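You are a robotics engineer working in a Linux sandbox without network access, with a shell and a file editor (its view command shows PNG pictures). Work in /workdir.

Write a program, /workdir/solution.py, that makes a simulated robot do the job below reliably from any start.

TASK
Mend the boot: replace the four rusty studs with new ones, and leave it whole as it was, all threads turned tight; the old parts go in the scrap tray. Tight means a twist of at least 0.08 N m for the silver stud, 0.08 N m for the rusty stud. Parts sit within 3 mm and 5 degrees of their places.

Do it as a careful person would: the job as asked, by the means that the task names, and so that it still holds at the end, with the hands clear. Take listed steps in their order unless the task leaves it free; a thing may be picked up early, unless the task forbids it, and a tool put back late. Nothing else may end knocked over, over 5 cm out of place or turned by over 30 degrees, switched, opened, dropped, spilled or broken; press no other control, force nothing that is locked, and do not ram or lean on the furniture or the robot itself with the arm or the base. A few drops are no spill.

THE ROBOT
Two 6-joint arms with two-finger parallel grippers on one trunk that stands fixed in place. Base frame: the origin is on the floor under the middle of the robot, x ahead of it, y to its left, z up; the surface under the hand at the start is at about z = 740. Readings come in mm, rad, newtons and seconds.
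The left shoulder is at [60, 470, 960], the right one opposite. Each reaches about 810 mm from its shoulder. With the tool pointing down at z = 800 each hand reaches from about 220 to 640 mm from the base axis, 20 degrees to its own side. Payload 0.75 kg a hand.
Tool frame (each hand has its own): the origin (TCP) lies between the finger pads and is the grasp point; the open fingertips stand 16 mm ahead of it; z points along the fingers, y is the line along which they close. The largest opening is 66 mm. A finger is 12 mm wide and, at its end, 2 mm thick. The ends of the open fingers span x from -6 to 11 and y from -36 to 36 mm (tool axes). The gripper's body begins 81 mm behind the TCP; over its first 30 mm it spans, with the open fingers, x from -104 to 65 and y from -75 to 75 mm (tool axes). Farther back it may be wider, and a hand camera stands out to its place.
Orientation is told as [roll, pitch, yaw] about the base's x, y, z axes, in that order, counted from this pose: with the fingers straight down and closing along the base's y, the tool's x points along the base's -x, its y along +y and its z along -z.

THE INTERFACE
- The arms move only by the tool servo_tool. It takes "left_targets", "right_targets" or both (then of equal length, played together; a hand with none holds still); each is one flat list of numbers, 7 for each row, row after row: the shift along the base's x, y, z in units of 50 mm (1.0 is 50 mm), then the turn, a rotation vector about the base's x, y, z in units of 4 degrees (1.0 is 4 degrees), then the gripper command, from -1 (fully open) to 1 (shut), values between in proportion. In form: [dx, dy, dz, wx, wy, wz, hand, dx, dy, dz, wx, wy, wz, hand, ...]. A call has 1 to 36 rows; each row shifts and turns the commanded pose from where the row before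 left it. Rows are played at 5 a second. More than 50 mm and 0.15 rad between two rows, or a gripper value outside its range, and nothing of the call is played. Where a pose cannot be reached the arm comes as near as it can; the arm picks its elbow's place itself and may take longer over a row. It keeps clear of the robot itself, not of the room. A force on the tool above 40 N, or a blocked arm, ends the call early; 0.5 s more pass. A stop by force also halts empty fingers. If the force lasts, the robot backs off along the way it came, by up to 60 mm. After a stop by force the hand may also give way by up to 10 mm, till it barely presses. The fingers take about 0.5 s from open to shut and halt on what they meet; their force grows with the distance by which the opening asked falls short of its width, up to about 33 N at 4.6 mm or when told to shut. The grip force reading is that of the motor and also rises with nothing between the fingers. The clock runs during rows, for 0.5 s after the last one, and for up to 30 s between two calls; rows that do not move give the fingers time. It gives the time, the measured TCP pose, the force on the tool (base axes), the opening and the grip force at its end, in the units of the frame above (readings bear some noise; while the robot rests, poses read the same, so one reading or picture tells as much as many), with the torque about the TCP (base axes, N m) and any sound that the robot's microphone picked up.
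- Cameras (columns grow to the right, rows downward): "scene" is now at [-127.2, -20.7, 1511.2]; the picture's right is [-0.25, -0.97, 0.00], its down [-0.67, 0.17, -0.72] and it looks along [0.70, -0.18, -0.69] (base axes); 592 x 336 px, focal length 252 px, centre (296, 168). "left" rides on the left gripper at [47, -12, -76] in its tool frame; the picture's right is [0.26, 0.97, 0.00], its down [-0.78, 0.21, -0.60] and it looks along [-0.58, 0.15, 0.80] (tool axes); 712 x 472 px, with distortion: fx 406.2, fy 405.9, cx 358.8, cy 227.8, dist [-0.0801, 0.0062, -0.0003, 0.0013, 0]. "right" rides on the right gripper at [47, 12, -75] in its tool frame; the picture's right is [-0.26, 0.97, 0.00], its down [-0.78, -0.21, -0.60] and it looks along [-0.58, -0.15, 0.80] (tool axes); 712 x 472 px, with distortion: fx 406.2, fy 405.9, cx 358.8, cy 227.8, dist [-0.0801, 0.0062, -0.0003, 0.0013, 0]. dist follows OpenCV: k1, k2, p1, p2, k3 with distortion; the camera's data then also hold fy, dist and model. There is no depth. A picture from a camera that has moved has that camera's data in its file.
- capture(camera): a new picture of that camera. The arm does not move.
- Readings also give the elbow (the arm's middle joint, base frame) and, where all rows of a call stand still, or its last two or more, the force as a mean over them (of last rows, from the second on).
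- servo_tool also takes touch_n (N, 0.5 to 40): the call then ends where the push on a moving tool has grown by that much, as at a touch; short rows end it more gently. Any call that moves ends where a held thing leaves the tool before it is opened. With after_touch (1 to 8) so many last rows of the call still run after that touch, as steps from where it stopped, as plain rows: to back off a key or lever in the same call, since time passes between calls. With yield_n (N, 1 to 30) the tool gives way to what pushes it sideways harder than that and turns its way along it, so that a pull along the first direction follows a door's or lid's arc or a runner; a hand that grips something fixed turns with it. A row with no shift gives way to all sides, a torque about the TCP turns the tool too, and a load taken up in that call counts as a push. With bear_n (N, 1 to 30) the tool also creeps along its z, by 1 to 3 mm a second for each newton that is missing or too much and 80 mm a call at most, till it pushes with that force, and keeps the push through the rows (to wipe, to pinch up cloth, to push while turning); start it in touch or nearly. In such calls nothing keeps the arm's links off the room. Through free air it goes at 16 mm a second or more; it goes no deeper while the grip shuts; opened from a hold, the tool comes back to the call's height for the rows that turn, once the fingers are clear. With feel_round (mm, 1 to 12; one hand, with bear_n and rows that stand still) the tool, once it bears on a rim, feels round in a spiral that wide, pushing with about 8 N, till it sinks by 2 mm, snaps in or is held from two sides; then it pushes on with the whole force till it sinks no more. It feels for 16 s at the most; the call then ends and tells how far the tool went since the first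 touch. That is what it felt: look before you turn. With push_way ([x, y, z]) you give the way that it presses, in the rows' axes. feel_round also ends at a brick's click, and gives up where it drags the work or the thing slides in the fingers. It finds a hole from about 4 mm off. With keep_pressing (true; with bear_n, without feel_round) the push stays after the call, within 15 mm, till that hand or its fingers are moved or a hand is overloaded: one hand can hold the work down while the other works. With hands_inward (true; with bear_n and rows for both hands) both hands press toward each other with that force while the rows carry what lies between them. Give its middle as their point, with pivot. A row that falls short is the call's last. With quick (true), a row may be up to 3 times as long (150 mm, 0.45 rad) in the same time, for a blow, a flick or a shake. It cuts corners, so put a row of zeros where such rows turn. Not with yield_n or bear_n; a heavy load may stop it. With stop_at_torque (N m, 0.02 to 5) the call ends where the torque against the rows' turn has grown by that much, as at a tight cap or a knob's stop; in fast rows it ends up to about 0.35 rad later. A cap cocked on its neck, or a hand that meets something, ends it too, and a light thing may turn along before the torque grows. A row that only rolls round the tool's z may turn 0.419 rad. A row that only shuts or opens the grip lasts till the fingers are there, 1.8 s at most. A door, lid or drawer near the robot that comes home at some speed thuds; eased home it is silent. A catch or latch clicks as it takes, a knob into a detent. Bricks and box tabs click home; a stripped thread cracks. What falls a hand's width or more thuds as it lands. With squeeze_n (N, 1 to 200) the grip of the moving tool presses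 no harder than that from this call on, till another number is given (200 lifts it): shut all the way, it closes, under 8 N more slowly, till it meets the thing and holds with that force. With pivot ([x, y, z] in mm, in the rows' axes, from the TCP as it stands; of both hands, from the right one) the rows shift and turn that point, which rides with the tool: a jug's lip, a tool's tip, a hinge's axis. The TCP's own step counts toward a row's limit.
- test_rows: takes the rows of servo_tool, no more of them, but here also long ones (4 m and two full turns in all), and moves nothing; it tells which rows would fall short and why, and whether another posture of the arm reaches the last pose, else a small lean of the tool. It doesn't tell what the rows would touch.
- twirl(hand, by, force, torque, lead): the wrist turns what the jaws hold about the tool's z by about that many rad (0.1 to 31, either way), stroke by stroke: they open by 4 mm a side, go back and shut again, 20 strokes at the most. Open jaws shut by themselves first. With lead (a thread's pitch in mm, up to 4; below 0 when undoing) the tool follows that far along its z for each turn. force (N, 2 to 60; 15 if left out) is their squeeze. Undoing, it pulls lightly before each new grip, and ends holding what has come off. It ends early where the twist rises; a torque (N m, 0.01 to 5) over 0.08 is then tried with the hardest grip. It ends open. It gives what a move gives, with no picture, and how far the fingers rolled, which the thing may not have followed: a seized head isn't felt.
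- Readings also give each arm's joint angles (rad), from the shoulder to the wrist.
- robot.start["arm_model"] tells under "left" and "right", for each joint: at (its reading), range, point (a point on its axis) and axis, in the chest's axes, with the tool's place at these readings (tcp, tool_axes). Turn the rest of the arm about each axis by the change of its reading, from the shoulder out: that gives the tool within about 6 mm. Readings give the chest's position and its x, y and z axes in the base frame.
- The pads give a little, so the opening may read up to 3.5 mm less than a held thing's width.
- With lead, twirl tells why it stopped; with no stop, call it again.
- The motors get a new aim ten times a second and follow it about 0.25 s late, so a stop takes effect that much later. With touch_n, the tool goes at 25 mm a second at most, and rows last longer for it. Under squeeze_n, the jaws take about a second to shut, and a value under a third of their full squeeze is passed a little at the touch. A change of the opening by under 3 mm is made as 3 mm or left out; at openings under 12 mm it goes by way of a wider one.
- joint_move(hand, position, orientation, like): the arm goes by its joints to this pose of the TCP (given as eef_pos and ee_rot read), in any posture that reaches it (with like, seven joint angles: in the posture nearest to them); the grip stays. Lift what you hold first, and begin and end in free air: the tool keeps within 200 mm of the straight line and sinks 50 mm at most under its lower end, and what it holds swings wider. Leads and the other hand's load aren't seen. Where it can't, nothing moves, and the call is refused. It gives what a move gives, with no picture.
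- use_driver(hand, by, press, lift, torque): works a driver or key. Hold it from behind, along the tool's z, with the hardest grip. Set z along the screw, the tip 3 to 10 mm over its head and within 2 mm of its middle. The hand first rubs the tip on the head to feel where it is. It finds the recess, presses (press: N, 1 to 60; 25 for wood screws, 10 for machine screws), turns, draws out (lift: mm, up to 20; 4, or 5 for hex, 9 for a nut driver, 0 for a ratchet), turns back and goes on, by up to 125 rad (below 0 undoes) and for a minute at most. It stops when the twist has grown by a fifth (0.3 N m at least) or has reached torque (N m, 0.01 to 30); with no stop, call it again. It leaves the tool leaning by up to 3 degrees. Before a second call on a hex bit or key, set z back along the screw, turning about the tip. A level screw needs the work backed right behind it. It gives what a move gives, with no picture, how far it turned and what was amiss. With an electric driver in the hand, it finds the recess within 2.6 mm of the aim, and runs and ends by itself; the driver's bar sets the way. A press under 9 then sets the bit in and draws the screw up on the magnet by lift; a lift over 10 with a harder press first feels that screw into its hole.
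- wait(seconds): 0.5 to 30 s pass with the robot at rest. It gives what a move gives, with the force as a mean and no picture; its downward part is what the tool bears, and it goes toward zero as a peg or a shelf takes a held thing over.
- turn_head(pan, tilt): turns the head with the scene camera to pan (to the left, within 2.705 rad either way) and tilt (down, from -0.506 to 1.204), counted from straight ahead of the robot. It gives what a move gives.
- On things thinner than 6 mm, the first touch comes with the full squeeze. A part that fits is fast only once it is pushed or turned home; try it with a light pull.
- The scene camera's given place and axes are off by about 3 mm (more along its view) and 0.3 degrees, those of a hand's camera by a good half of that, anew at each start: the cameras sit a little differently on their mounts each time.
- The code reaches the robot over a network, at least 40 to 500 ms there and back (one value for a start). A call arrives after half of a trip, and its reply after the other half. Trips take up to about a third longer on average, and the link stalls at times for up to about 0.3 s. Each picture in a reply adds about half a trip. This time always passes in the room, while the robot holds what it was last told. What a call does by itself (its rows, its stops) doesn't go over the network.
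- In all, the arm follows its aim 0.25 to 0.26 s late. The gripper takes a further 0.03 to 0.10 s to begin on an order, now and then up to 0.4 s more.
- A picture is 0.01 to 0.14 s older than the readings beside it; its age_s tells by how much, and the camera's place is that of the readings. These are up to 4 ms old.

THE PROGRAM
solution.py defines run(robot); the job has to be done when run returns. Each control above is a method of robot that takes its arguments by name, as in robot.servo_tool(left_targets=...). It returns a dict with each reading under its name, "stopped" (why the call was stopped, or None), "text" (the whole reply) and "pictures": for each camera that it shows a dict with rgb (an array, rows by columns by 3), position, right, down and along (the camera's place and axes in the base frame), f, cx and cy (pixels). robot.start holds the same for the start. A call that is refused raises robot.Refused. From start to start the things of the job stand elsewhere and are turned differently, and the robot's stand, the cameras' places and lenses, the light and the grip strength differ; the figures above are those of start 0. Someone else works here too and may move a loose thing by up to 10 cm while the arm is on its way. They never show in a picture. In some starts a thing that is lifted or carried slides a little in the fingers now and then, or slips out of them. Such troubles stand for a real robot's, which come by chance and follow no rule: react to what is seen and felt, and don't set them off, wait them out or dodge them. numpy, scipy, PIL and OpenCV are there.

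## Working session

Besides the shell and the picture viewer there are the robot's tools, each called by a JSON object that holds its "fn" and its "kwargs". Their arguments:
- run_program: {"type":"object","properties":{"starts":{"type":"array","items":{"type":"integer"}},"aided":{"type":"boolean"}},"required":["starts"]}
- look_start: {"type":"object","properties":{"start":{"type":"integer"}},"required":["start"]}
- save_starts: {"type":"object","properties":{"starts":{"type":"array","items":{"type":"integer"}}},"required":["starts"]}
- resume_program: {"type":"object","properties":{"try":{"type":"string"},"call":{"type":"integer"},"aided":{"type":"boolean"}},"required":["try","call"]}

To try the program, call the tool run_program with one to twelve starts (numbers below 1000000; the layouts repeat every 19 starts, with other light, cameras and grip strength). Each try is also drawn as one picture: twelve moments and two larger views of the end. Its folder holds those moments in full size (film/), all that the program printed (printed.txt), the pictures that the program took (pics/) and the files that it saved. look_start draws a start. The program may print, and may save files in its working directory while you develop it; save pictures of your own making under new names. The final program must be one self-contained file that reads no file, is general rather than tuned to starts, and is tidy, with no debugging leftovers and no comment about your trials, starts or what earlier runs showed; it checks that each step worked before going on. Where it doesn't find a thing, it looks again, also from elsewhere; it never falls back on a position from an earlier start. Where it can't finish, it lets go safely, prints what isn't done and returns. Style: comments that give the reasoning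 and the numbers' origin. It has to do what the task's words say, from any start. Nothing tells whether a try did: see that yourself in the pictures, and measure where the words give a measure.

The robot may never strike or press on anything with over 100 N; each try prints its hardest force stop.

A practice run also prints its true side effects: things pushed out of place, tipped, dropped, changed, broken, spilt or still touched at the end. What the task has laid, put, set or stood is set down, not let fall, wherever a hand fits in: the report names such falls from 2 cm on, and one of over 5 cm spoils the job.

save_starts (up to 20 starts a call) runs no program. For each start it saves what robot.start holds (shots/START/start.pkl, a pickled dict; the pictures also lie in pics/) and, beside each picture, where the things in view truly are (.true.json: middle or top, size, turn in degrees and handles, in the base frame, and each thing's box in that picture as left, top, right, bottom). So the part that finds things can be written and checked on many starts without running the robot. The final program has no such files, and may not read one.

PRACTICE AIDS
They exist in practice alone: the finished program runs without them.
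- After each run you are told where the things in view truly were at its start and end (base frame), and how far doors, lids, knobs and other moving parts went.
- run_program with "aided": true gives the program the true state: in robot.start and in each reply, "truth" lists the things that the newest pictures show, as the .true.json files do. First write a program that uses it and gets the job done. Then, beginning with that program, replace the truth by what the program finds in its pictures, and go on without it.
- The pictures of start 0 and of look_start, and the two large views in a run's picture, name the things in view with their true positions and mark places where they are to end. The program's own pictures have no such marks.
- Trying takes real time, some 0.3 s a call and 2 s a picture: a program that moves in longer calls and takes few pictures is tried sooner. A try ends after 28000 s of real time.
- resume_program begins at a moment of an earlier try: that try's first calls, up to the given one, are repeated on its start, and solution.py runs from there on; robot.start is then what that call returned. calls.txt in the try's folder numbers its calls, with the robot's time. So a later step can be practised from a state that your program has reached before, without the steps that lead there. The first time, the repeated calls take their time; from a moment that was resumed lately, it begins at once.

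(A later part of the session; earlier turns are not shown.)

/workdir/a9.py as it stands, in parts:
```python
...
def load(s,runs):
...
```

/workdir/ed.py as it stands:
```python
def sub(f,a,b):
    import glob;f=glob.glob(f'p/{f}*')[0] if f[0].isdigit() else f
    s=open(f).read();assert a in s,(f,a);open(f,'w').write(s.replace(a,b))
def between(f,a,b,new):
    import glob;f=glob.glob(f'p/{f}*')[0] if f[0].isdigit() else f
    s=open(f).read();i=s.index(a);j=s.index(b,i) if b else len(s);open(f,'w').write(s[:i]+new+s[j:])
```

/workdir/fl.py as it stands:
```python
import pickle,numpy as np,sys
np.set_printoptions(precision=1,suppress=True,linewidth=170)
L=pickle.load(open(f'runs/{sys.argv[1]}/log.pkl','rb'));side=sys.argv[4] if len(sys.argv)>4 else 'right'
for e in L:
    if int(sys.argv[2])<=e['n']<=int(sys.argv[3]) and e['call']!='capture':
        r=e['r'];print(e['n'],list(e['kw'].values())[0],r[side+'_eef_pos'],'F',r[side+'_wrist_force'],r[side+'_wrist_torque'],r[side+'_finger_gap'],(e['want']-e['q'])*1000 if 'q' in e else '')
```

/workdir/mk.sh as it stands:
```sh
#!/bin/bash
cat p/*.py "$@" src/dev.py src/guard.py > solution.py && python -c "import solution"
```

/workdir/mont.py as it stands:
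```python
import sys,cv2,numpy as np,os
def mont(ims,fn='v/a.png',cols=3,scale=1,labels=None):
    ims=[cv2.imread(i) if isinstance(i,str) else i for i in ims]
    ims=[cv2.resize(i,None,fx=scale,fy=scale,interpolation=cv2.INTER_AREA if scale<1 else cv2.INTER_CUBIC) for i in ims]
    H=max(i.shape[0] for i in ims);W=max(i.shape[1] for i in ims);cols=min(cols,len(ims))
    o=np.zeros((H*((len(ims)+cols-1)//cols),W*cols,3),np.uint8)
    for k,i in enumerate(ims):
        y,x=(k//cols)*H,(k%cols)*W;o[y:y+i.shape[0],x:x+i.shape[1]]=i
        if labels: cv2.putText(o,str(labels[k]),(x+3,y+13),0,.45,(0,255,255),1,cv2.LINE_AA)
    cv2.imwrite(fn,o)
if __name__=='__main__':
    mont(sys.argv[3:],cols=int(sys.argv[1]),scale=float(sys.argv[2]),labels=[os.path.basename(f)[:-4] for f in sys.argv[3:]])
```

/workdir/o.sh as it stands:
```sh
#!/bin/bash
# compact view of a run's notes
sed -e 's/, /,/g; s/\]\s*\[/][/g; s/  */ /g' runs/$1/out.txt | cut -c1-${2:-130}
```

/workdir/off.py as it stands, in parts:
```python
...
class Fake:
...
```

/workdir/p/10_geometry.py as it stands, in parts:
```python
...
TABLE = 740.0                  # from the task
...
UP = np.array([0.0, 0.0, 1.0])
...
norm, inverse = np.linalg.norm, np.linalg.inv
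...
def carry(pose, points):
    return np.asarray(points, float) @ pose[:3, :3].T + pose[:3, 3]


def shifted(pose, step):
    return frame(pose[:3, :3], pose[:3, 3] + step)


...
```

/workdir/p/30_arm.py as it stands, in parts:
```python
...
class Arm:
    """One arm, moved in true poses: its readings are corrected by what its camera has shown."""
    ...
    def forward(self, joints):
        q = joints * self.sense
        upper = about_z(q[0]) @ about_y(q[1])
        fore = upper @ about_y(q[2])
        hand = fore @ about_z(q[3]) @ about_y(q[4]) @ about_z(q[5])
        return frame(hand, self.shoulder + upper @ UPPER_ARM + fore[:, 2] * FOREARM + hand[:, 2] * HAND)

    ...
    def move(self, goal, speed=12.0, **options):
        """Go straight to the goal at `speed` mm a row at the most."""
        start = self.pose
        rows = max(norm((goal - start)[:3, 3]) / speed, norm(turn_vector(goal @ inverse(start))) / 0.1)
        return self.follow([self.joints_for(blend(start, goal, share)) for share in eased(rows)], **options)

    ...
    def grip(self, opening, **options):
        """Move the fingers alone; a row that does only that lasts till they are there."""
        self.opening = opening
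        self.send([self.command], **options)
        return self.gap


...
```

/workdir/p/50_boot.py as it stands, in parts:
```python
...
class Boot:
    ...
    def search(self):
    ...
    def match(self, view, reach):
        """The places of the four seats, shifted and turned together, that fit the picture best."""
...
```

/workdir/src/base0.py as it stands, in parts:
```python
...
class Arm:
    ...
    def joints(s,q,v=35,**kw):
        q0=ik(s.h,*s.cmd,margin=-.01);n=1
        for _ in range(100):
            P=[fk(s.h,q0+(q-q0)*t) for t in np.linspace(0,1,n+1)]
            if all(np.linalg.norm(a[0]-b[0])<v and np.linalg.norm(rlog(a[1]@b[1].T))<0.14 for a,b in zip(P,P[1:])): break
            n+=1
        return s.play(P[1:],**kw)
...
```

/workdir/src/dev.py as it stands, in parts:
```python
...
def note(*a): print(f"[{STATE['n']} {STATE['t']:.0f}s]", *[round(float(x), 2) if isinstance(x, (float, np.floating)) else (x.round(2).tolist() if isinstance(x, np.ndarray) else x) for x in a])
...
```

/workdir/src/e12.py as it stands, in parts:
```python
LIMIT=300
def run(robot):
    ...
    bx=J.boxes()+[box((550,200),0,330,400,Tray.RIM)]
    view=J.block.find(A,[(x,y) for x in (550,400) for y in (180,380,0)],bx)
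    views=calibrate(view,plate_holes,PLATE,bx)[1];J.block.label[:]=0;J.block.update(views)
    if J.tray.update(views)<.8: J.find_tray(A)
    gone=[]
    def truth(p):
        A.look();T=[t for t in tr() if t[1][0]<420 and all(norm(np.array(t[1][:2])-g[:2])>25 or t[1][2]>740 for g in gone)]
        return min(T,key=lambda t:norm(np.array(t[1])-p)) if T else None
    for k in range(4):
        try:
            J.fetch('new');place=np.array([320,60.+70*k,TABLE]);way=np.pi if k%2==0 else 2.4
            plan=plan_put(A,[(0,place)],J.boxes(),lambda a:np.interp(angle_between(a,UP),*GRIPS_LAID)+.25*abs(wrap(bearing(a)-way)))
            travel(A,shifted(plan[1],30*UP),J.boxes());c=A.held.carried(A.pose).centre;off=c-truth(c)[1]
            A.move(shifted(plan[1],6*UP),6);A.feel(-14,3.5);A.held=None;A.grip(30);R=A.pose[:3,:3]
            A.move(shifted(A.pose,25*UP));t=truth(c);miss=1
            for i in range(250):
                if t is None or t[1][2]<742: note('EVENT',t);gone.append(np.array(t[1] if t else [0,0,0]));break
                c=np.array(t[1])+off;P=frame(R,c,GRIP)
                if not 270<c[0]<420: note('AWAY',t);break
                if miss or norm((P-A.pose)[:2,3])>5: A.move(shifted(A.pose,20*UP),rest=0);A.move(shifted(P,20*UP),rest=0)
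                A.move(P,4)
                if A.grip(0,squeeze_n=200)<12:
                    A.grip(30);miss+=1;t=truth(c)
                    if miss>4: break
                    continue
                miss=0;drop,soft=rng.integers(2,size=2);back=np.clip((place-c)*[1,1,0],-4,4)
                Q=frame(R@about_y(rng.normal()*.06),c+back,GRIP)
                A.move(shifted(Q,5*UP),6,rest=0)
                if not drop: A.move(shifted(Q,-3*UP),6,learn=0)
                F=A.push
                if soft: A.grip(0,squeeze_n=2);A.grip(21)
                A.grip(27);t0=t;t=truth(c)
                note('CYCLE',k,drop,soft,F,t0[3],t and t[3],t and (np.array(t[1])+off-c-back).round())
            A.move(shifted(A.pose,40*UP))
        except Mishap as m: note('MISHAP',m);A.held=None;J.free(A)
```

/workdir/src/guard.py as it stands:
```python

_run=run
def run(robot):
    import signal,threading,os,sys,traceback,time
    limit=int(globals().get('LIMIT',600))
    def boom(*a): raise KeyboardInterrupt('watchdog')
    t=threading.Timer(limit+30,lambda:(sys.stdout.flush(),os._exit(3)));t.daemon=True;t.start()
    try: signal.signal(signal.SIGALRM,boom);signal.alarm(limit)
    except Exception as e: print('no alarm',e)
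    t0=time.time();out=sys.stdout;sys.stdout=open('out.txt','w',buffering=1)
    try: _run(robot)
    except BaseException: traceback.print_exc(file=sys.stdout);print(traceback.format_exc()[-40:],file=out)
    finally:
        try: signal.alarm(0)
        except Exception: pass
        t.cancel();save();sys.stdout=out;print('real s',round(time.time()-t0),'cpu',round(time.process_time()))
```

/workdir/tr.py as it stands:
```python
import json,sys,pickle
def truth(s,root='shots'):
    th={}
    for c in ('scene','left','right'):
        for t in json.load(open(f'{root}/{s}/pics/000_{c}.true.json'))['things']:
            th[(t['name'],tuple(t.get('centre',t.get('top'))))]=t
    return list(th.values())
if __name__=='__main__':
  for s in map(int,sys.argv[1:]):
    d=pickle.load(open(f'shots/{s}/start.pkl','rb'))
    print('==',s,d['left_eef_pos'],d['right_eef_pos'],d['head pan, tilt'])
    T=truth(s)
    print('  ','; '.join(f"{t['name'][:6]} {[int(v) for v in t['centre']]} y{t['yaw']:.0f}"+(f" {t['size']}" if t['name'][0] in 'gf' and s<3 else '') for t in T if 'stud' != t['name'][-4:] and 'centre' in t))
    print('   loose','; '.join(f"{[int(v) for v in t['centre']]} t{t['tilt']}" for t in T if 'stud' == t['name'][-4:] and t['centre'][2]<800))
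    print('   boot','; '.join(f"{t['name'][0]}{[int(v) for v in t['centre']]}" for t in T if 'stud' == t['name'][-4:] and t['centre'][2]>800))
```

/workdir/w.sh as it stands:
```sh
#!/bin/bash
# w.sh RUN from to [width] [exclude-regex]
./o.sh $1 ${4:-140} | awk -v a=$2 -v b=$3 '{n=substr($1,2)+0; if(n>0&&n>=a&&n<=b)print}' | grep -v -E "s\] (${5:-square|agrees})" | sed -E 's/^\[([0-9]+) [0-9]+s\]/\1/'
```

```bash
cd /workdir && python - <<'E'
from ed import *
f='src/e12.py'
sub(f,'LIMIT=300','LIMIT=1200')
sub(f,'''    for k in range(4):
        try:
''','''    for _ in range(100):
        k=len(gone)
        try:
''')
sub(f,"A.move(shifted(Q,5*UP),6,rest=0)","A.move(shifted(Q,3*UP),6,rest=0)")
sub(f,"                if not 270<c[0]<420: note('AWAY',t);break\n","                if not 270<c[0]<420 or not 25<t[3]<50: note('AWAY',t);break\n")
sub(f,"            A.move(shifted(A.pose,40*UP))\n","            A.move(shifted(A.pose,40*UP));A.grip(30,squeeze_n=200)\n            if t and t[1][2]>742: J.clues['new'].insert(0,np.r_[(t[1]+off)[:2],TABLE])\n")
E
./mk.sh src/e12.py
```

```text
(no output)
```

{"fn": "run_program", "kwargs": {"starts": [12,15,16,31,35,50,54,13], "aided": true}}

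```text
start 12: the program ran to its end; ended at 1602 s after 1212 calls; force stops 0; side effects: none; picture: runs/022_start12/film.png
truly, at the start (base frame, mm): football boot middle [486.0, -314.0, 803.0], turned -171.0 degrees; silver stud middle [464.0, -289.0, 871.0], turned -171.0 degrees; silver stud middle [425.0, -352.0, 871.0], turned -171.0 degrees; rusty stud middle [571.0, -278.0, 871.0], turned -171.0 degrees; rusty stud middle [577.0, -323.0, 871.0], turned -171.0 degrees; rusty stud middle [472.0, -344.0, 871.0], turned -171.0 degrees; rusty stud middle [416.0, -295.0, 871.0], turned -171.0 degrees; scrap top [531.0, -92.0, 744.0], turned 42.0 degrees
truly, at the end (base frame, mm): football boot middle [486.0, -314.0, 803.0], turned -171.0 degrees; silver stud middle [317.0, 33.0, 749.0], turned 89.0 degrees; silver stud middle [464.0, -289.0, 871.0], turned -171.0 degrees; silver stud middle [350.0, 16.0, 750.0], turned 151.0 degrees; silver stud middle [313.0, 51.0, 749.0], turned -91.0 degrees; silver stud middle [425.0, -352.0, 871.0], turned -171.0 degrees; rusty stud middle [571.0, -278.0, 871.0], turned -171.0 degrees; rusty stud middle [472.0, -344.0, 871.0], turned -171.0 degrees; rusty stud middle [416.0, -295.0, 871.0], turned -171.0 degrees; scrap top [531.0, -92.0, 744.0], turned 42.0 degrees; green stud block middle [579.0, 112.0, 749.0], turned -87.0 degrees; scrap tray middle [531.0, -92.0, 755.0], turned 42.0 degrees
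^^^^^^^^^^^
KeyboardInterrupt: watchdog

real s 1200 cpu 97

start 15: the program ran to its end; ended at 1578 s after 994 calls; force stops 0; side effects: none; picture: runs/022_start15/film.png
truly, at the start (base frame, mm): football boot middle [588.0, -245.0, 803.0], turned 168.0 degrees; silver stud middle [442.0, 226.0, 749.0], turned -79.0 degrees; silver stud middle [632.0, 264.0, 750.0], turned -98.0 degrees; silver stud middle [507.0, 103.0, 750.0], turned 106.0 degrees; silver stud middle [544.0, 275.0, 758.0], turned 91.0 degrees; scrap top [470.0, 15.0, 744.0], turned -62.0 degrees; scrap tray middle [470.0, 15.0, 755.0], turned -62.0 degrees; green stud block middle [539.0, 211.0, 749.0], turned -81.0 degrees
truly, at the end (base frame, mm): football boot middle [588.0, -245.0, 803.0], turned 168.0 degrees; silver stud middle [327.0, 143.0, 749.0], turned -133.0 degrees; silver stud middle [577.0, -214.0, 871.0], turned 168.0 degrees; rusty stud middle [565.0, -269.0, 871.0], turned 168.0 degrees; scrap top [470.0, 15.0, 744.0], turned -62.0 degrees; scrap tray middle [470.0, 15.0, 755.0], turned -62.0 degrees; green stud block middle [539.0, 211.0, 749.0], turned -81.0 degrees
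^^^^^^^^^^^
KeyboardInterrupt: watchdog

real s 1200 cpu 102

start 16: the program ran to its end; ended at 1665 s after 1225 calls; force stops 0; side effects: wj stud4 is still touched; picture: runs/022_start16/film.png
truly, at the start (base frame, mm): football boot middle [600.0, -252.0, 803.0], turned -152.0 degrees; silver stud middle [455.0, 105.0, 750.0], turned 120.0 degrees; silver stud middle [571.0, -235.0, 871.0], turned -152.0 degrees; silver stud middle [515.0, 103.0, 750.0], turned -112.0 degrees; scrap top [571.0, 16.0, 744.0], turned -94.0 degrees; scrap tray middle [571.0, 16.0, 755.0], turned -94.0 degrees; green stud block middle [527.0, 212.0, 749.0], turned -91.0 degrees
truly, at the end (base frame, mm): football boot middle [600.0, -252.0, 803.0], turned -152.0 degrees; silver stud middle [455.0, 105.0, 750.0], turned 120.0 degrees; silver stud middle [571.0, -235.0, 871.0], turned -152.0 degrees; silver stud middle [310.0, 49.0, 753.0], turned 153.0 degrees; rusty stud middle [668.0, -190.0, 871.0], turned -152.0 degrees; scrap top [571.0, 16.0, 744.0], turned -94.0 degrees; scrap tray middle [571.0, 16.0, 755.0], turned -94.0 degrees; green stud block middle [527.0, 212.0, 749.0], turned -91.0 degrees
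^^^^^^^^^^^
KeyboardInterrupt: watchdog

real s 1200 cpu 60

start 31: the program ran to its end; ended at 1599 s after 1192 calls; force stops 0; side effects: wj stud4 is still touched; picture: runs/022_start31/film.png
truly, at the start (base frame, mm): football boot middle [486.0, -314.0, 803.0], turned -171.0 degrees; silver stud middle [572.0, 36.0, 749.0], turned -143.0 degrees; silver stud middle [560.0, 222.0, 749.0], turned -153.0 degrees; silver stud middle [679.0, 94.0, 750.0], turned -110.0 degrees; silver stud middle [647.0, 161.0, 757.0], turned -75.0 degrees; silver stud middle [425.0, -352.0, 871.0], turned -171.0 degrees; rusty stud middle [571.0, -278.0, 871.0], turned -171.0 degrees; rusty stud middle [577.0, -323.0, 871.0], turned -171.0 degrees; rusty stud middle [472.0, -344.0, 871.0], turned -171.0 degrees; rusty stud middle [416.0, -295.0, 871.0], turned -171.0 degrees; scrap top [531.0, -92.0, 744.0], turned 42.0 degrees; scrap tray middle [531.0, -92.0, 755.0], turned 42.0 degrees; green stud block middle [585.0, 110.0, 749.0], turned -90.0 degrees
truly, at the end (base frame, mm): football boot middle [486.0, -314.0, 803.0], turned -171.0 degrees; silver stud middle [319.0, 42.0, 761.0], turned 179.0 degrees; rusty stud middle [416.0, -295.0, 871.0], turned -171.0 degrees; scrap top [531.0, -92.0, 744.0], turned 42.0 degrees; scrap tray middle [531.0, -92.0, 755.0], turned 42.0 degrees; green stud block middle [584.0, 113.0, 749.0], turned -89.0 degrees
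^^^^^^^^^^^
KeyboardInterrupt: watchdog

real s 1200 cpu 78

start 35: the program ran to its end; ended at 1609 s after 1166 calls; force stops 0; side effects: none; picture: runs/022_start35/film.png
truly, at the start (base frame, mm): football boot middle [600.0, -251.0, 803.0], turned -152.0 degrees; silver stud middle [455.0, 105.0, 750.0], turned 120.0 degrees; silver stud middle [448.0, 253.0, 749.0], turned 16.0 degrees; silver stud middle [571.0, -235.0, 871.0], turned -152.0 degrees; silver stud middle [515.0, 103.0, 750.0], turned -112.0 degrees; silver stud middle [555.0, -308.0, 871.0], turned -152.0 degrees; rusty stud middle [668.0, -190.0, 871.0], turned -152.0 degrees; rusty stud middle [690.0, -230.0, 871.0], turned -152.0 degrees; rusty stud middle [597.0, -284.0, 871.0], turned -152.0 degrees; rusty stud middle [528.0, -256.0, 871.0], turned -152.0 degrees; scrap top [571.0, 17.0, 744.0], turned -94.0 degrees; scrap tray middle [571.0, 17.0, 755.0], turned -94.0 degrees; green stud block middle [527.0, 212.0, 749.0], turned -91.0 degrees
truly, at the end (base frame, mm): football boot middle [600.0, -251.0, 803.0], turned -152.0 degrees; silver stud middle [515.0, 103.0, 750.0], turned -112.0 degrees; silver stud middle [309.0, 48.0, 749.0], turned -92.0 degrees; silver stud middle [555.0, -308.0, 871.0], turned -152.0 degrees; rusty stud middle [668.0, -190.0, 871.0], turned -152.0 degrees; scrap top [571.0, 17.0, 744.0], turned -94.0 degrees; green stud block middle [527.0, 212.0, 749.0], turned -91.0 degrees; scrap tray middle [571.0, 17.0, 755.0], turned -94.0 degrees
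^^^^^^^^^^^
KeyboardInterrupt: watchdog

real s 1200 cpu 80

start 50: the program ran to its end; ended at 1685 s after 1115 calls; force stops 0; side effects: none; picture: runs/022_start50/film.png
truly, at the start (base frame, mm): football boot middle [486.0, -314.0, 803.0], turned -171.0 degrees; silver stud middle [572.0, 36.0, 749.0], turned -143.0 degrees; silver stud middle [560.0, 222.0, 749.0], turned -153.0 degrees; silver stud middle [464.0, -289.0, 871.0], turned -171.0 degrees; silver stud middle [679.0, 93.0, 750.0], turned -110.0 degrees; silver stud middle [648.0, 161.0, 757.0], turned -75.0 degrees; silver stud middle [424.0, -353.0, 871.0], turned -171.0 degrees; rusty stud middle [570.0, -278.0, 871.0], turned -171.0 degrees; rusty stud middle [577.0, -323.0, 871.0], turned -171.0 degrees; rusty stud middle [472.0, -344.0, 871.0], turned -171.0 degrees; rusty stud middle [416.0, -295.0, 871.0], turned -171.0 degrees; scrap top [531.0, -92.0, 744.0], turned 42.0 degrees; scrap tray middle [531.0, -92.0, 755.0], turned 42.0 degrees; green stud block middle [585.0, 110.0, 749.0], turned -90.0 degrees
truly, at the end (base frame, mm): football boot middle [486.0, -314.0, 803.0], turned -171.0 degrees; silver stud middle [310.0, 54.0, 749.0], turned 89.0 degrees; rusty stud middle [570.0, -278.0, 871.0], turned -171.0 degrees; rusty stud middle [416.0, -295.0, 871.0], turned -171.0 degrees; scrap top [531.0, -92.0, 744.0], turned 42.0 degrees; scrap tray middle [531.0, -92.0, 755.0], turned 42.0 degrees; green stud block middle [585.0, 110.0, 749.0], turned -90.0 degrees
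^^^^^^^^^^^
KeyboardInterrupt: watchdog

real s 1200 cpu 54

start 54: the program ran to its end; ended at 1471 s after 1097 calls; force stops 0; side effects: none; picture: runs/022_start54/film.png
truly, at the start (base frame, mm): football boot middle [600.0, -252.0, 803.0], turned -152.0 degrees; silver stud middle [455.0, 105.0, 750.0], turned 120.0 degrees; silver stud middle [448.0, 253.0, 749.0], turned 16.0 degrees; silver stud middle [571.0, -235.0, 871.0], turned -152.0 degrees; silver stud middle [515.0, 103.0, 750.0], turned -112.0 degrees; silver stud middle [501.0, 338.0, 749.0], turned 173.0 degrees; silver stud middle [555.0, -308.0, 871.0], turned -152.0 degrees; rusty stud middle [668.0, -190.0, 871.0], turned -152.0 degrees; rusty stud middle [690.0, -231.0, 871.0], turned -152.0 degrees; rusty stud middle [597.0, -285.0, 871.0], turned -152.0 degrees; rusty stud middle [528.0, -257.0, 871.0], turned -152.0 degrees; scrap top [571.0, 16.0, 744.0], turned -94.0 degrees; scrap tray middle [571.0, 16.0, 755.0], turned -94.0 degrees; green stud block middle [527.0, 212.0, 749.0], turned -91.0 degrees
truly, at the end (base frame, mm): football boot middle [600.0, -252.0, 803.0], turned -152.0 degrees; silver stud middle [312.0, 119.0, 749.0], turned 43.0 degrees; silver stud middle [571.0, -235.0, 871.0], turned -152.0 degrees; silver stud middle [227.0, 112.0, 750.0], turned 80.0 degrees; rusty stud middle [668.0, -190.0, 871.0], turned -152.0 degrees; scrap top [571.0, 16.0, 744.0], turned -94.0 degrees; green stud block middle [527.0, 212.0, 749.0], turned -91.0 degrees; scrap tray middle [571.0, 16.0, 755.0], turned -94.0 degrees
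^^^^^^^^^^^
KeyboardInterrupt: watchdog

real s 1200 cpu 107

start 13: the program ran to its end; ended at 1433 s after 1125 calls; force stops 0; side effects: none; picture: runs/022_start13/film.png
truly, at the start (base frame, mm): football boot middle [454.0, -190.0, 803.0], turned -164.0 degrees; silver stud middle [465.0, 233.0, 758.0], turned 7.0 degrees; silver stud middle [429.0, -168.0, 871.0], turned -164.0 degrees; silver stud middle [648.0, 249.0, 749.0], turned -84.0 degrees; silver stud middle [566.0, 193.0, 762.0], turned -85.0 degrees; silver stud middle [398.0, -236.0, 871.0], turned -164.0 degrees; rusty stud middle [533.0, -143.0, 871.0], turned -164.0 degrees; rusty stud middle [546.0, -187.0, 871.0], turned -164.0 degrees; rusty stud middle [444.0, -222.0, 871.0], turned -164.0 degrees; rusty stud middle [382.0, -181.0, 871.0], turned -164.0 degrees; scrap top [603.0, 36.0, 744.0], turned -109.0 degrees; green stud block middle [532.0, 217.0, 749.0], turned -85.0 degrees
truly, at the end (base frame, mm): football boot middle [454.0, -190.0, 803.0], turned -164.0 degrees; silver stud middle [330.0, 140.0, 749.0], turned 47.0 degrees; silver stud middle [398.0, -236.0, 871.0], turned -164.0 degrees; rusty stud middle [444.0, -222.0, 871.0], turned -164.0 degrees; scrap top [603.0, 36.0, 744.0], turned -109.0 degrees; green stud block middle [531.0, 217.0, 749.0], turned -85.0 degrees; scrap tray middle [603.0, 36.0, 755.0], turned -109.0 degrees
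^^^^^^^^^^^
KeyboardInterrupt: watchdog

real s 1200 cpu 82
```

```bash
cd /workdir; for d in runs/022*; do echo $d $(grep -c CYCLE $d/out.txt) $(grep -c AWAY $d/out.txt); grep -B1 -E "EVENT|MISHAP" $d/out.txt | cut -c1-100 | grep -v '^--' | head; done; cat runs/022*/out.txt | grep CYCLE | awk '{k=$5" "$6; n[k]++; if($9>50)f[k]++} END{for(k in n)print k,n[k],f[k]}'
```

```text
runs/022_start12 62 25
[940 1239s]   grip 3.59 0.0 [1.92, 3.06, 13.82] 0.4
[940 1239s] MISHAP the fingers missed a stud
[1155 1516s]   grip 3.56 0.0 [-1.18, 3.55, 10.85] -0.86
[1155 1516s] MISHAP the fingers missed a stud
runs/022_start13 71 20
[903 1143s] CYCLE 0 1 0 0.16 39 0 [9.0, 0.0, -21.0]
[903 1143s] EVENT ('s', [344.0, 73.0, 728.0], 48.0, 0)
runs/022_start15 5 33
[139 232s] CYCLE 0 1 0 -0.37 39 None None
[139 232s] EVENT None
runs/022_start16 107 16
runs/022_start31 85 20
runs/022_start35 76 23
runs/022_start50 113 13
runs/022_start54 31 30
[429 596s]   feel 2.0 [0.17, 0.25, -1.2] 3.75 16.8
[432 598s] EVENT None
1 0 142 30
1 1 127 28
0 0 131 
0 1 150 
```

```bash
cd /workdir; python - <<'E'
import re,glob,numpy as np,collections,pickle
D=collections.defaultdict(list)
for f in glob.glob('runs/02[12]*/out.txt'):
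    for l in open(f):
        m=re.search(r'CYCLE \d (\d) (\d) \S+ (\d+) (\d+) \[(.*)\]',l)
        if m and int(m[3])<50 and int(m[4])<50: D[m[1],m[2]].append(np.hypot(*eval(m[5])[:2]))
for k in sorted(D): print(k,len(D[k]),np.percentile(D[k],[50,80,95,100]).round(1))
L=pickle.load(open('runs/021_start16/log.pkl','rb'));t=0
for e in L[52:60]:
    if e['call']!='capture': r=e['r'];print(e['n'],e['kw'],round(r['time_s']-t,1),r['left_finger_gap'],r['left_grip_force']);t=r['time_s']
E
./w.sh 022_start15 100 260 120 'square|agrees|aim|in hand|grip|survey' | head -40
```

```text
('0', '0') 131 [ 1.4  2.2  4.4 10.8]
('0', '1') 151 [1.4 2.8 4.1 8. ]
('1', '0') 112 [  2.2   4.5   7.6 361. ]
('1', '1') 99 [1.4 3.  5.1 9.5]
53 {'left_targets': 9} 93.7 29.5 0.1
54 {'left_targets': 1, 'squeeze_n': 200} 1.1 16.6 33.2
55 {'left_targets': 4} 1.4 16.6 33.4
56 {'left_targets': 5} 1.7 16.6 33.4
57 {'left_targets': 1, 'squeeze_n': 2} 0.9 17.6 2.7
58 {'left_targets': 1} 1.6 21.6 0.0
59 {'left_targets': 1} 1.0 26.6 0.1
108 pick left new [318.87,63.11,748.44] 89.85 0.83 cost 1.97 axis [0.75,0.0,-0.66] up [-0.66,0.0,-0.75] ('s',[329
119 feel 2.0 [0.61,-0.32,-1.54] 2.19 16.7
120 feel 4.0 [-1.1,1.8,-5.72] -0.22 16.7
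121 feel 6.0 [-1.21,1.89,-5.91] 1.7 16.7
122 feel 8.0 [-0.45,1.49,-6.55] 3.35 16.7
123 feel 10.0 [-0.69,1.79,-6.53] 5.95 16.7
134 CYCLE 0 0 0 4.87 39 39 [1.0,-0.0,0.0]
139 CYCLE 0 1 0 -0.37 39 None None
139 EVENT None
154 pick left new [626.88,246.6,750.16] 120.15 0.92 cost 2.18 axis [0.99,0.0,0.11] up [-0.41,0.0,-0.91] ('s',[632
167 feel 2.0 [-1.08,1.06,-2.58] 0.67 16.7
168 feel 4.0 [-1.18,1.17,-2.78] 2.44 16.7
169 feel 6.0 [-2.17,2.69,-6.18] 1.45 16.7
170 feel 8.0 [-2.25,2.91,-6.98] 4.34 16.7
173 AWAY ('s',[326.0,141.0,749.0],-134.0,90)
182 pick left new [317.74,131.18,748.25] 89.68 0.94 cost 2.14 axis [1.0,-0.0,-0.01] up [0.0,0.0,-1.0] ('s',[326,1
193 feel 2.0 [-0.39,0.97,-2.71] 1.51 16.7
194 feel 4.0 [-0.7,1.41,-4.21] 2.8 16.7
195 feel 6.0 [-1.75,2.44,-6.49] 1.93 16.7
196 feel 8.0 [-2.05,3.09,-7.4] 5.15 16.7
199 AWAY ('s',[326.0,142.0,749.0],-133.0,90)
208 pick left new [318.07,132.7,748.41] 88.98 0.9 cost 2.13 axis [1.0,-0.0,-0.02] up [0.0,0.0,-1.0] ('s',[326,142
220 feel 2.0 [0.76,-0.84,-1.79] -1.19 16.7
221 feel 4.0 [0.53,-0.91,-2.79] 0.32 16.7
222 feel 6.0 [0.55,-1.09,-3.89] 1.79 16.7
223 feel 8.0 [-0.99,1.43,-7.39] -0.45 16.7
224 feel 10.0 [-0.99,1.43,-7.39] 2.37 16.7
225 feel 12.0 [-0.89,1.33,-7.39] 6.21 16.7
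228 AWAY ('s',[327.0,141.0,749.0],-133.0,90)
237 pick left new [319.28,130.99,748.66] 89.77 0.92 cost 2.12 axis [1.0,0.0,-0.0] up [0.0,0.0,-1.0] ('s',[327,141
248 feel 2.0 [0.14,0.03,-1.81] 1.51 16.7
249 feel 4.0 [-1.0,0.91,-4.11] 3.05 16.7
250 feel 6.0 [-1.55,1.66,-6.6] 2.47 16.7
251 feel 8.0 [-1.78,2.0,-7.01] 5.79 16.7
254 AWAY ('s',[326.0,142.0,749.0],-133.0,90)
```

```bash
cd /workdir && X='square|agrees|feel'; ./w.sh 017_start5 765 802 175 $X | sed 's/\.0\b//g'; echo; ./w.sh 017_start6 908 945 175 $X| sed 's/\.0\b//g'; echo; ./w.sh 017_start7 850 930 175 $X| sed 's/\.0\b//g'
```

```text
768 survey left new [565,137,740] 150 [764,766,768] ([566,137,748],39,0.98)
768 pick left new [565.54,136.9,748.17] 39.1 0.98 cost 2 axis [-0.61,-0.01,-0.79] up [0,0.2,-0.98] ('s',[567,136,749],175,39)
770 aim [0.29,0.02,0] 1.2 True
776 grip 20.07 0 [14.6,-12.87,22.84] 1.6
776 MISHAP the fingers missed a stud
786 survey left new [566,137,740] 150 [782,784,786]
792 survey left new [566,137,740] 280 [788,790,792] ([562,143,748],38,0.76) ([556,111,756],33,0.52)
798 survey left new [562,143,740] 150 [794,796,798] ([562,143,748],39,0.9)
798 pick left new [562.2,143.35,747.87] 39.44 0.9 cost 2.57 axis [0.68,-0,-0.73] up [0.06,0,-1] ('s',[564,142,749],-171,39)
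800 aim [-0.26,0.37,0] 1.17 True

910 survey left new [524,77,740] 150 [906,908,910] ([524,78,749],90,0.73)
910 pick left new [524.43,77.69,748.86] 90.44 0.73 cost 2.82 axis [0.97,-0,0.25] up [0.24,0,-0.97] ('s',[521,72,749],-3,90)
912 aim [-0.53,-0.11,0] 0.79 False
918 grip 26.95 0 [-10.18,14.34,30.82] 4.87
918 MISHAP the fingers missed a stud
928 survey left new [524,78,740] 150 [924,926,928] ([497,74,749],87,0.75)
928 pick left new [497.22,73.87,748.89] 86.53 0.75 cost 4.54 axis [-0.91,0.38,0.16] up [-0.24,0,-0.97] ('s',[493,68,749],31,90)
930 aim [0.18,-0.15,0] 0.86 True
936 grip 3.54 17.8 [6.86,-1.06,14.39] 0.8
938 in hand [6.86,-1.06,14.39][-0.91,0.38,0.17] -> [7.11,0.19,14.47][-0.9,0.39,0.21] 0.86 17.8 tilt 89.19 ('s',[502,71,776],30,90)
945 put left cost 1.01 [320.24,0.07,747.19] 90.9 -178.92 [0.28,0.01,-1.84] up [-0.21,0,-0.98]

851 aim [0.38,-0.36,0] 0.91 True
857 grip 4.3 16.6 [2.96,0.98,16.65] 0.97
859 in hand [2.96,0,16.65][-0.99,0,0.11] -> [2.36,0.2,16.52][-0.99,0.01,0.1] 0.88 16.6 tilt 121.69 ('s',[465,304,774],-124,122)
860 STOP servo_tool stopped in row 6 (left hand): the held thing left the tool; the commanded pose is now the measured one
860 MISHAP a new stud has slipped away
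870 survey left new [470,274,740] 150 [866,868,870]
876 survey left new [470,274,740] 280 [872,874,876]
882 survey left new [490,288,740] 280 [878,880,882] ([519,235,756],114,0.42)
888 survey left new [300,288,740] 280 [884,886,888]
894 survey left new [490,96,740] 280 [890,892,894] ([463,-77,749],140,0.43)
900 survey left new [490,480,740] 280 [896,898,900] ([515,317,752],35,0.43)
906 survey left new [680,288,740] 280 [902,904,906]
912 survey left new [300,96,740] 280 [908,910,912]
918 survey left new [300,480,740] 280 [914,916,918] ([369,646,747],38,0.48) ([277,646,747],39,0.43)
924 survey left new [680,96,740] 280 [920,922,924]
```

```bash
cd /workdir && python fl.py 017_start5 769 777 left; python fl.py 017_start6 911 919 left;  python fl.py 017_start7 852 861 left; python - <<'E'
import pickle
L=pickle.load(open(f'/workdir/runs/017_start7/log.pkl','rb'))
for e in L:
    if e['call']=='capture' and e['n']>=859 and e['n']%6==1 or e['n'] in(866,868,870,876,882,888,900,918) : print(e['n'],[(t['centre'],t['tilt']) for t in e['r']['truth'] if 'silver' in t['name'] and t['centre'][2]<860])
E
cat runs/017*/out.txt runs/016*/out.txt | grep "  grip" | awk '{print $4}' | sort -n | awk '{a[NR]=$1} END{print NR,a[int(NR*.5)],a[int(NR*.8)],a[int(NR*.9)],a[NR-6],a[NR-5],a[NR-4],a[NR-3],a[NR-2]}'
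```

```text
769 6 [562.2, 128.3, 785.5] F [-8.5, 6.7, 1.4] [-0.08, 0.03, 0.0] 27.6 [ -7.2 -18.2  44.5  10.9 -21.5  -2.5]
771 7 [569.6, 128.6, 776.4] F [-0.4, -0.8, 2.5] [0.13, 0.06, 0.01] 27.6 [ -1.  -17.1  57.6   5.9 -24.1   4.5]
772 9 [573.1, 121.9, 775.4] F [-1.2, 0.0, 5.2] [-0.04, -0.13, -0.02] 27.6 [ -6.  -11.9  68.7  -0.3 -17.7  -5. ]
773 2 [571.8, 121.7, 774.7] F [4.3, -4.5, 3.5] [-0.06, 0.08, 0.04] 27.6 [-7.  -6.7 55.8 -1.3 -9.  -1.5]
774 2 [572.0, 121.9, 774.8] F [3.0, -4.5, 1.5] [-0.12, -0.01, 0.06] 27.6 [-7.9 -4.  50.   3.5 -3.2  5.5]
775 2 [572.7, 122.2, 774.5] F [5.9, -7.4, 2.2] [0.12, 0.17, -0.01] 27.6 [-5.  -4.7 50.4 -3.  -0.6 -5.2]
776 1 [576.7, 131.9, 771.9] F [7.9, -5.0, -1.0] [0.06, 0.14, 0.02] 0.0 
777 1 [583.5, 127.7, 775.0] F [-9.7, 7.1, 1.2] [-0.12, -0.04, -0.02] 0.0 
911 14 [528.7, 75.2, 786.9] F [3.9, -2.9, 0.5] [0.13, 0.07, -0.05] 27.6 [  2.1 -16.1  38.   -5.6  -1.9  -7.8]
913 7 [531.7, 73.3, 784.4] F [4.9, -3.4, 11.3] [-0.1, -0.01, -0.1] 27.6 [ 3.9  4.6 33.6 -9.5  3.8  7.7]
914 12 [534.6, 70.8, 784.2] F [3.5, -2.5, 14.9] [0.01, -0.07, -0.05] 27.6 [ 3.2 10.6 46.9 -8.9 -1.6  8.3]
915 2 [534.7, 70.7, 784.1] F [4.1, -1.4, 18.2] [-0.15, -0.12, -0.12] 27.4 [ 1.6 12.3 43.7 -3.6  2.8  3.9]
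916 2 [534.4, 70.7, 784.2] F [1.9, 0.1, 17.2] [-0.18, -0.31, -0.02] 27.8 [ 1.4 11.5 46.  -3.4 -0.8  3.4]
917 2 [534.4, 70.8, 784.2] F [3.8, -1.1, 19.1] [-0.22, -0.11, -0.03] 28.0 [ 0.1 11.8 45.3 -3.5  0.3  3.6]
918 1 [525.8, 79.6, 757.9] F [-2.6, 1.5, 5.5] [-0.07, -0.22, 0.03] 0.0 
919 1 [532.5, 73.9, 758.2] F [-8.0, 7.0, 1.3] [0.04, -0.04, 0.03] 0.0 
852 6 [476.0, 300.2, 764.5] F [-4.3, 2.2, 2.2] [0.09, 0.09, -0.02] 26.6 [ -0.2 -11.8  11.7  -4.5 -16.8  -7.2]
853 6 [477.3, 299.4, 757.9] F [-5.0, 1.6, 2.7] [-0.03, 0.16, 0.02] 26.6 [ -1.8  -9.   13.7  -2.3 -14.9   1.3]
854 2 [479.0, 299.9, 757.4] F [3.8, -1.4, -3.2] [0.0, 0.17, 0.01] 26.6 [-0.  -7.7 11.8 -1.7 -5.3  1.8]
855 2 [482.3, 300.0, 759.4] F [7.7, -3.4, -3.5] [0.08, 0.16, -0.08] 26.6 [ 2.7 -2.7 13.6 -1.8  2.4 -5.1]
856 2 [478.8, 299.6, 762.3] F [6.3, -1.8, -3.5] [-0.1, -0.13, 0.09] 26.6 [ -1.6   0.4  13.6   0.4 -17.6   0.3]
857 1 [477.4, 299.8, 762.9] F [4.5, -1.4, -1.4] [0.04, -0.17, -0.05] 16.6 
858 9 [474.1, 301.0, 787.0] F [3.4, -1.2, -3.5] [-0.01, -0.14, -0.01] 16.6 [ -0.   -4.9  -0.4   0.8 -15.   -1.5]
860 18 [473.6, 272.8, 812.3] F [1.7, -0.7, 0.4] [0.09, 0.06, -0.04] 0.0 
861 1 [473.7, 272.9, 812.9] F [2.8, -1.5, -3.7] [-0.02, 0.01, -0.05] 0.0 
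859 [([465.0, 304.0, 774.0], 122)]
866 [([452.0, 302.0, 725.0], 0)]
868 [([453.0, 302.0, 724.0], 0)]
870 [([454.0, 302.0, 726.0], 0)]
876 [([459.0, 300.0, 725.0], 0)]
882 [([464.0, 298.0, 726.0], 0)]
888 [([468.0, 295.0, 725.0], 0)]
900 [([478.0, 291.0, 724.0], 0)]
918 [([496.0, 287.0, 725.0], 0)]
121 0.99 1.54 1.96 4.0 4.27 4.3 5.59 6.3
```

```bash
cd /workdir && cat > d1.py <<'E'
exec(open('off.py').read())
R=[]
for f in sorted(glob.glob('runs/017*/log.pkl')):
    L=pickle.load(open(f,'rb'));F=Fake(0);AA={s:Arm(F,s) for s in('left','right')}
    for e in L:
        if e.get('free'):
            A=AA[e['side']];tip=lambda q:carry(A.forward(q),16*UP)
            R.append(dict(s=f[14:-8],side=e['side'],n=e['n'],quick='quick' in e['kw'],steps=e['steps'],err=(e['want']-e['q'])*1e3,miss=tip(e['q'])-tip(e['want']),h=e['heading'],trim=e['trim']*1e3,lag=(e['cmd']-e['q'])*1e3,q=e['q'],run=e['run']*1e3,cmd=e['cmd']))
if __name__=='__main__':
  for side in('left','right'):
    for name,sel in(('travel',lambda r:r['quick'] and r['steps']>8),('move',lambda r:not r['quick'] and r['steps']>1),('settle',lambda r:r['steps']==1)):
        X=[r for r in R if r['side']==side and sel(r)];print(side,name,len(X),'mm',np.percentile([norm(r['miss']) for r in X],[50,90,99]),'rms',np.sqrt(np.mean([r['err']**2 for r in X],0)))
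  for r in R:
    if (r['s'],r['n']) in(('5',763),('5',765),('5',767),('5',769),('6',907),('6',909),('6',911),('7',850),('7',853),('7',856)): print(r['s'],r['n'],r['h'][1:3],'run',r['run'][1:3].round(),'err',r['err'][1:3].round(),'lag',r['lag'][1:3].round(),'trim',r['trim'][:,1:3].T.round().tolist())
E
python d1.py
```

```text
left travel 277 mm [2.45 6.11 9.88] rms [ 4.22  7.59 14.59  7.03  9.94  7.82]
left move 165 mm [ 2.12  6.34 19.34] rms [ 1.74  6.57 15.09  9.45  9.15 11.16]
left settle 71 mm [ 2.25  8.1  27.09] rms [ 2.01  4.67 16.74  5.6   6.15  8.22]
right travel 1530 mm [ 1.58  4.8  11.22] rms [ 2.13  8.7  14.39  3.25 10.33  4.27]
right move 624 mm [ 1.9   7.73 18.03] rms [ 1.29  7.61 13.87  4.06 15.35  5.52]
right settle 964 mm [1.49 3.16 8.89] rms [1.42 3.99 6.9  2.76 6.78 3.4 ]
5 765 [1. 1.] run [31. 14.] err [-30.  62.] lag [-62.  81.] trim [[-19.0, -26.0], [33.0, 22.0]]
5 767 [-1.  1.] run [43. 70.] err [-28.  47.] lag [-87.  71.] trim [[-19.0, -31.0], [33.0, 27.0]]
5 769 [ 1. -1.] run [87. 80.] err [-18.  44.] lag [-56.  64.] trim [[-24.0, -31.0], [33.0, 32.0]]
6 907 [1. 1.] run [21. 27.] err [-7. 17.] lag [-49.  51.] trim [[-32.0, -36.0], [34.0, 37.0]]
6 909 [ 1. -1.] run [36. 53.] err [-10.  24.] lag [-54.  46.] trim [[-32.0, -38.0], [34.0, 40.0]]
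6 911 [ 1. -1.] run [24. 24.] err [-16.  38.] lag [-62.  64.] trim [[-32.0, -40.0], [40.0, 40.0]]
7 850 [1. 1.] run [39.  4.] err [-5.  6.] lag [-35.  42.] trim [[-29.0, -25.0], [24.0, 39.0]]
7 853 [1. 1.] run [3. 7.] err [-9. 14.] lag [-45.  52.] trim [[-29.0, -31.0], [24.0, 40.0]]
7 856 [-1.  1.] run [0. 0.] err [ 0. 14.] lag [-71.  51.] trim [[-35.0, -34.0], [24.0, 40.0]]
```

```bash
cd /workdir; cat > d2.py <<'E'
exec(open('d1.py').read().split("if __name__")[0])
import re,collections
N={}
for f in glob.glob('runs/017*/out.txt'):
    N[f[14:-8]]=[(int(m[1]),m[2]) for l in open(f) if (m:=re.match(r'\[(\d+) \d+s\] +(\w+)',l))]
G=collections.defaultdict(list)
for r in R:
    if r['side']=='right' and r['s']!='15':
        a=[x for x in N[r['s']] if x[0]<r['n']][-1:];b=[x for x in N[r['s']] if x[0]>=r['n']][:1]
        if a and b: G[a[0][1],min(r['n']-a[0][0],4),b[0][1]].append(r)
for k,X in sorted(G.items()):
    if len(X)>20: print(k,len(X),np.percentile([norm(r['miss']) for r in X],[50,90,100]).round(1),'mean',np.mean([r['miss'] for r in X],0).round(1),'zmin',round(min(r['miss'][2] for r in X),1))
for r in R:
    if r['s']=='16' and 256<=r['n']<=270: print(r['n'],r['steps'],r['h'][[1,2,4]],'run',r['run'][[1,2,4]].round(),'err',r['err'][[1,2,4]].round(),'lag',r['lag'][[1,2,4]].round(),'trim',r['trim'][:,[1,2,4]].T.round().tolist(),r['miss'].round(1))
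E
python d2.py
```

```text
('MISHAP', 1, 'locate') 27 [1.6 2.3 2.8] mean [-0.5 -0.  -0.6] zmin -2.2
('MISHAP', 2, 'locate') 27 [1.3 1.9 2.3] mean [-0.   0.3  0.2] zmin -1.6
('agrees', 1, 'feel') 64 [2.  4.9 8.1] mean [0.  0.  0.1] zmin -5.1
('aim', 1, 'grip') 59 [1.4 2.7 5.7] mean [-0.2 -0.4 -0. ] zmin -2.8
('aim', 2, 'grip') 59 [1.5 2.4 4.1] mean [-0.1 -0.2 -0.1] zmin -3.2
('aim', 3, 'grip') 37 [1.4 2.6 3.6] mean [-0.   0.2 -0.3] zmin -2.9
('aim', 4, 'grip') 37 [1.4 2.1 2.8] mean [-0.1 -0.1 -0.2] zmin -2.5
('approach', 1, 'sight') 65 [1.6 4.  5.8] mean [ 0.1 -0.1 -0.4] zmin -4.2
('approach', 2, 'sight') 31 [1.9 3.7 6.5] mean [ 0.2  0.2 -0.1] zmin -4.6
('feel', 1, 'agrees') 37 [2.3 6.6 9.7] mean [ 0.2  0.3 -0.2] zmin -9.6
('feel', 2, 'agrees') 37 [3.6 6.9 9.9] mean [-0.5  1.1  0.5] zmin -9.0
('feel', 2, 'sight') 35 [1.8 3.4 4.3] mean [-0.6 -0.1  0.7] zmin -2.8
('grip', 1, 'in') 59 [1.5 3.  4.6] mean [0.3 0.6 0.2] zmin -2.9
('in', 1, 'agrees') 24 [1.8 2.5 3.1] mean [-0.3  0.2 -0.2] zmin -1.8
('in', 1, 'feel') 32 [1.7 2.9 4. ] mean [-0.1  0.2 -0. ] zmin -3.8
('in', 1, 'sight') 34 [1.8 3.  5.4] mean [ 0.3 -0.3  0.1] zmin -2.2
('in', 2, 'feel') 32 [1.6 3.2 3.7] mean [-0.2  0.4 -0.2] zmin -2.9
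('in', 3, 'feel') 30 [1.4 2.9 3.2] mean [-0.1  0.3 -0.3] zmin -3.0
('in', 4, 'feel') 73 [1.3 2.6 4.7] mean [0.3 0.  0.1] zmin -2.7
('pick', 1, 'aim') 60 [1.9 2.9 3.9] mean [0.  0.  0.5] zmin -2.0
('put', 4, 'square') 213 [1.9 3.6 7.2] mean [ 0.2 -0.2  0.2] zmin -6.0
('put', 4, 'survey') 66 [1.9 3.1 5.6] mean [-0.3 -0.5 -0.5] zmin -4.0
('sight', 1, 'take') 371 [1.5 3.  8.1] mean [-0.1  0.  -0.2] zmin -7.5
('sight', 2, 'sight') 68 [1.8 3.6 5.1] mean [ 0.2 -0.1 -0.1] zmin -4.5
('sight', 2, 'take') 200 [1.4 2.9 8. ] mean [-0.1 -0.   0.1] zmin -6.4
('sight', 3, 'take') 96 [1.4 2.9 5.1] mean [-0.1 -0.  -0. ] zmin -3.8
('square', 1, 'locate') 38 [3.2 6.  7. ] mean [ 0.2 -0.4 -1.8] zmin -6.7
('survey', 1, 'square') 47 [2.2 4.7 5.4] mean [0.6 0.1 0.4] zmin -4.0
('survey', 4, 'square') 22 [1.3 2.3 2.8] mean [-0.   0.   0.1] zmin -1.0
('turn', 1, 'sight') 758 [1.1 2.9 8.8] mean [-0.1 -0.1 -0.2] zmin -8.1
('turn', 3, 'approach') 31 [13.4 18.2 25.5] mean [ 4.1  1.9 12.3] zmin 3.3
('turn', 3, 'square') 28 [10.6 16.6 20.9] mean [3.5 1.6 9.6] zmin 2.5
('turn', 4, 'square') 30 [3.4 5.  5.2] mean [-0.4 -0.2 -1.6] zmin -5.1
257 21 [ 1.  1. -1.] run [22. 35. 57.] err [ 4. -9. 11.] lag [  2. -15.   1.] trim [[4.0, 4.0], [-3.0, -2.0], [-1.0, -6.0]] [ 1.1 -2.1  0.3]
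259 5 [ 1.  1. -1.] run [20. 10. 15.] err [ 2. -6.  7.] lag [  1. -14.   0.] trim [[4.0, 5.0], [-3.0, -5.0], [2.0, -6.0]] [ 0.5 -0.8 -0.2]
260 4 [ 1. -1.  1.] run [4. 3. 2.] err [-6.  5.  0.] lag [ -6. -13.  -6.] trim [[4.0, 6.0], [-3.0, -7.0], [5.0, -6.0]] [-0.2  3.3 -1.6]
261 1 [-1.  1.  0.] run [0. 0. 0.] err [-0.  6.  1.] lag [-39.  -5.  -6.] trim [[4.0, 4.0], [-1.0, -7.0], [5.0, -6.0]] [ 1.7 -0.1  2.3]
262 1 [0. 1. 0.] run [0. 0. 0.] err [1. 2. 2.] lag [-38.  -6.  -3.] trim [[4.0, 4.0], [-1.0, -4.0], [5.0, -6.0]] [1.  0.7 2. ]
263 1 [0. 1. 1.] run [0. 0. 0.] err [ 0. -2.  3.] lag [-38.  -8.  -3.] trim [[4.0, 4.0], [-1.0, -3.0], [5.0, -6.0]] [0.3 0.4 0.3]
264 1 [ 0. -1.  1.] run [0. 0. 0.] err [-0. 10. -3.] lag [-38.  -7.  -8.] trim [[4.0, 4.0], [-1.0, -4.0], [5.0, -4.0]] [ 1.6 -0.9  2.4]
```

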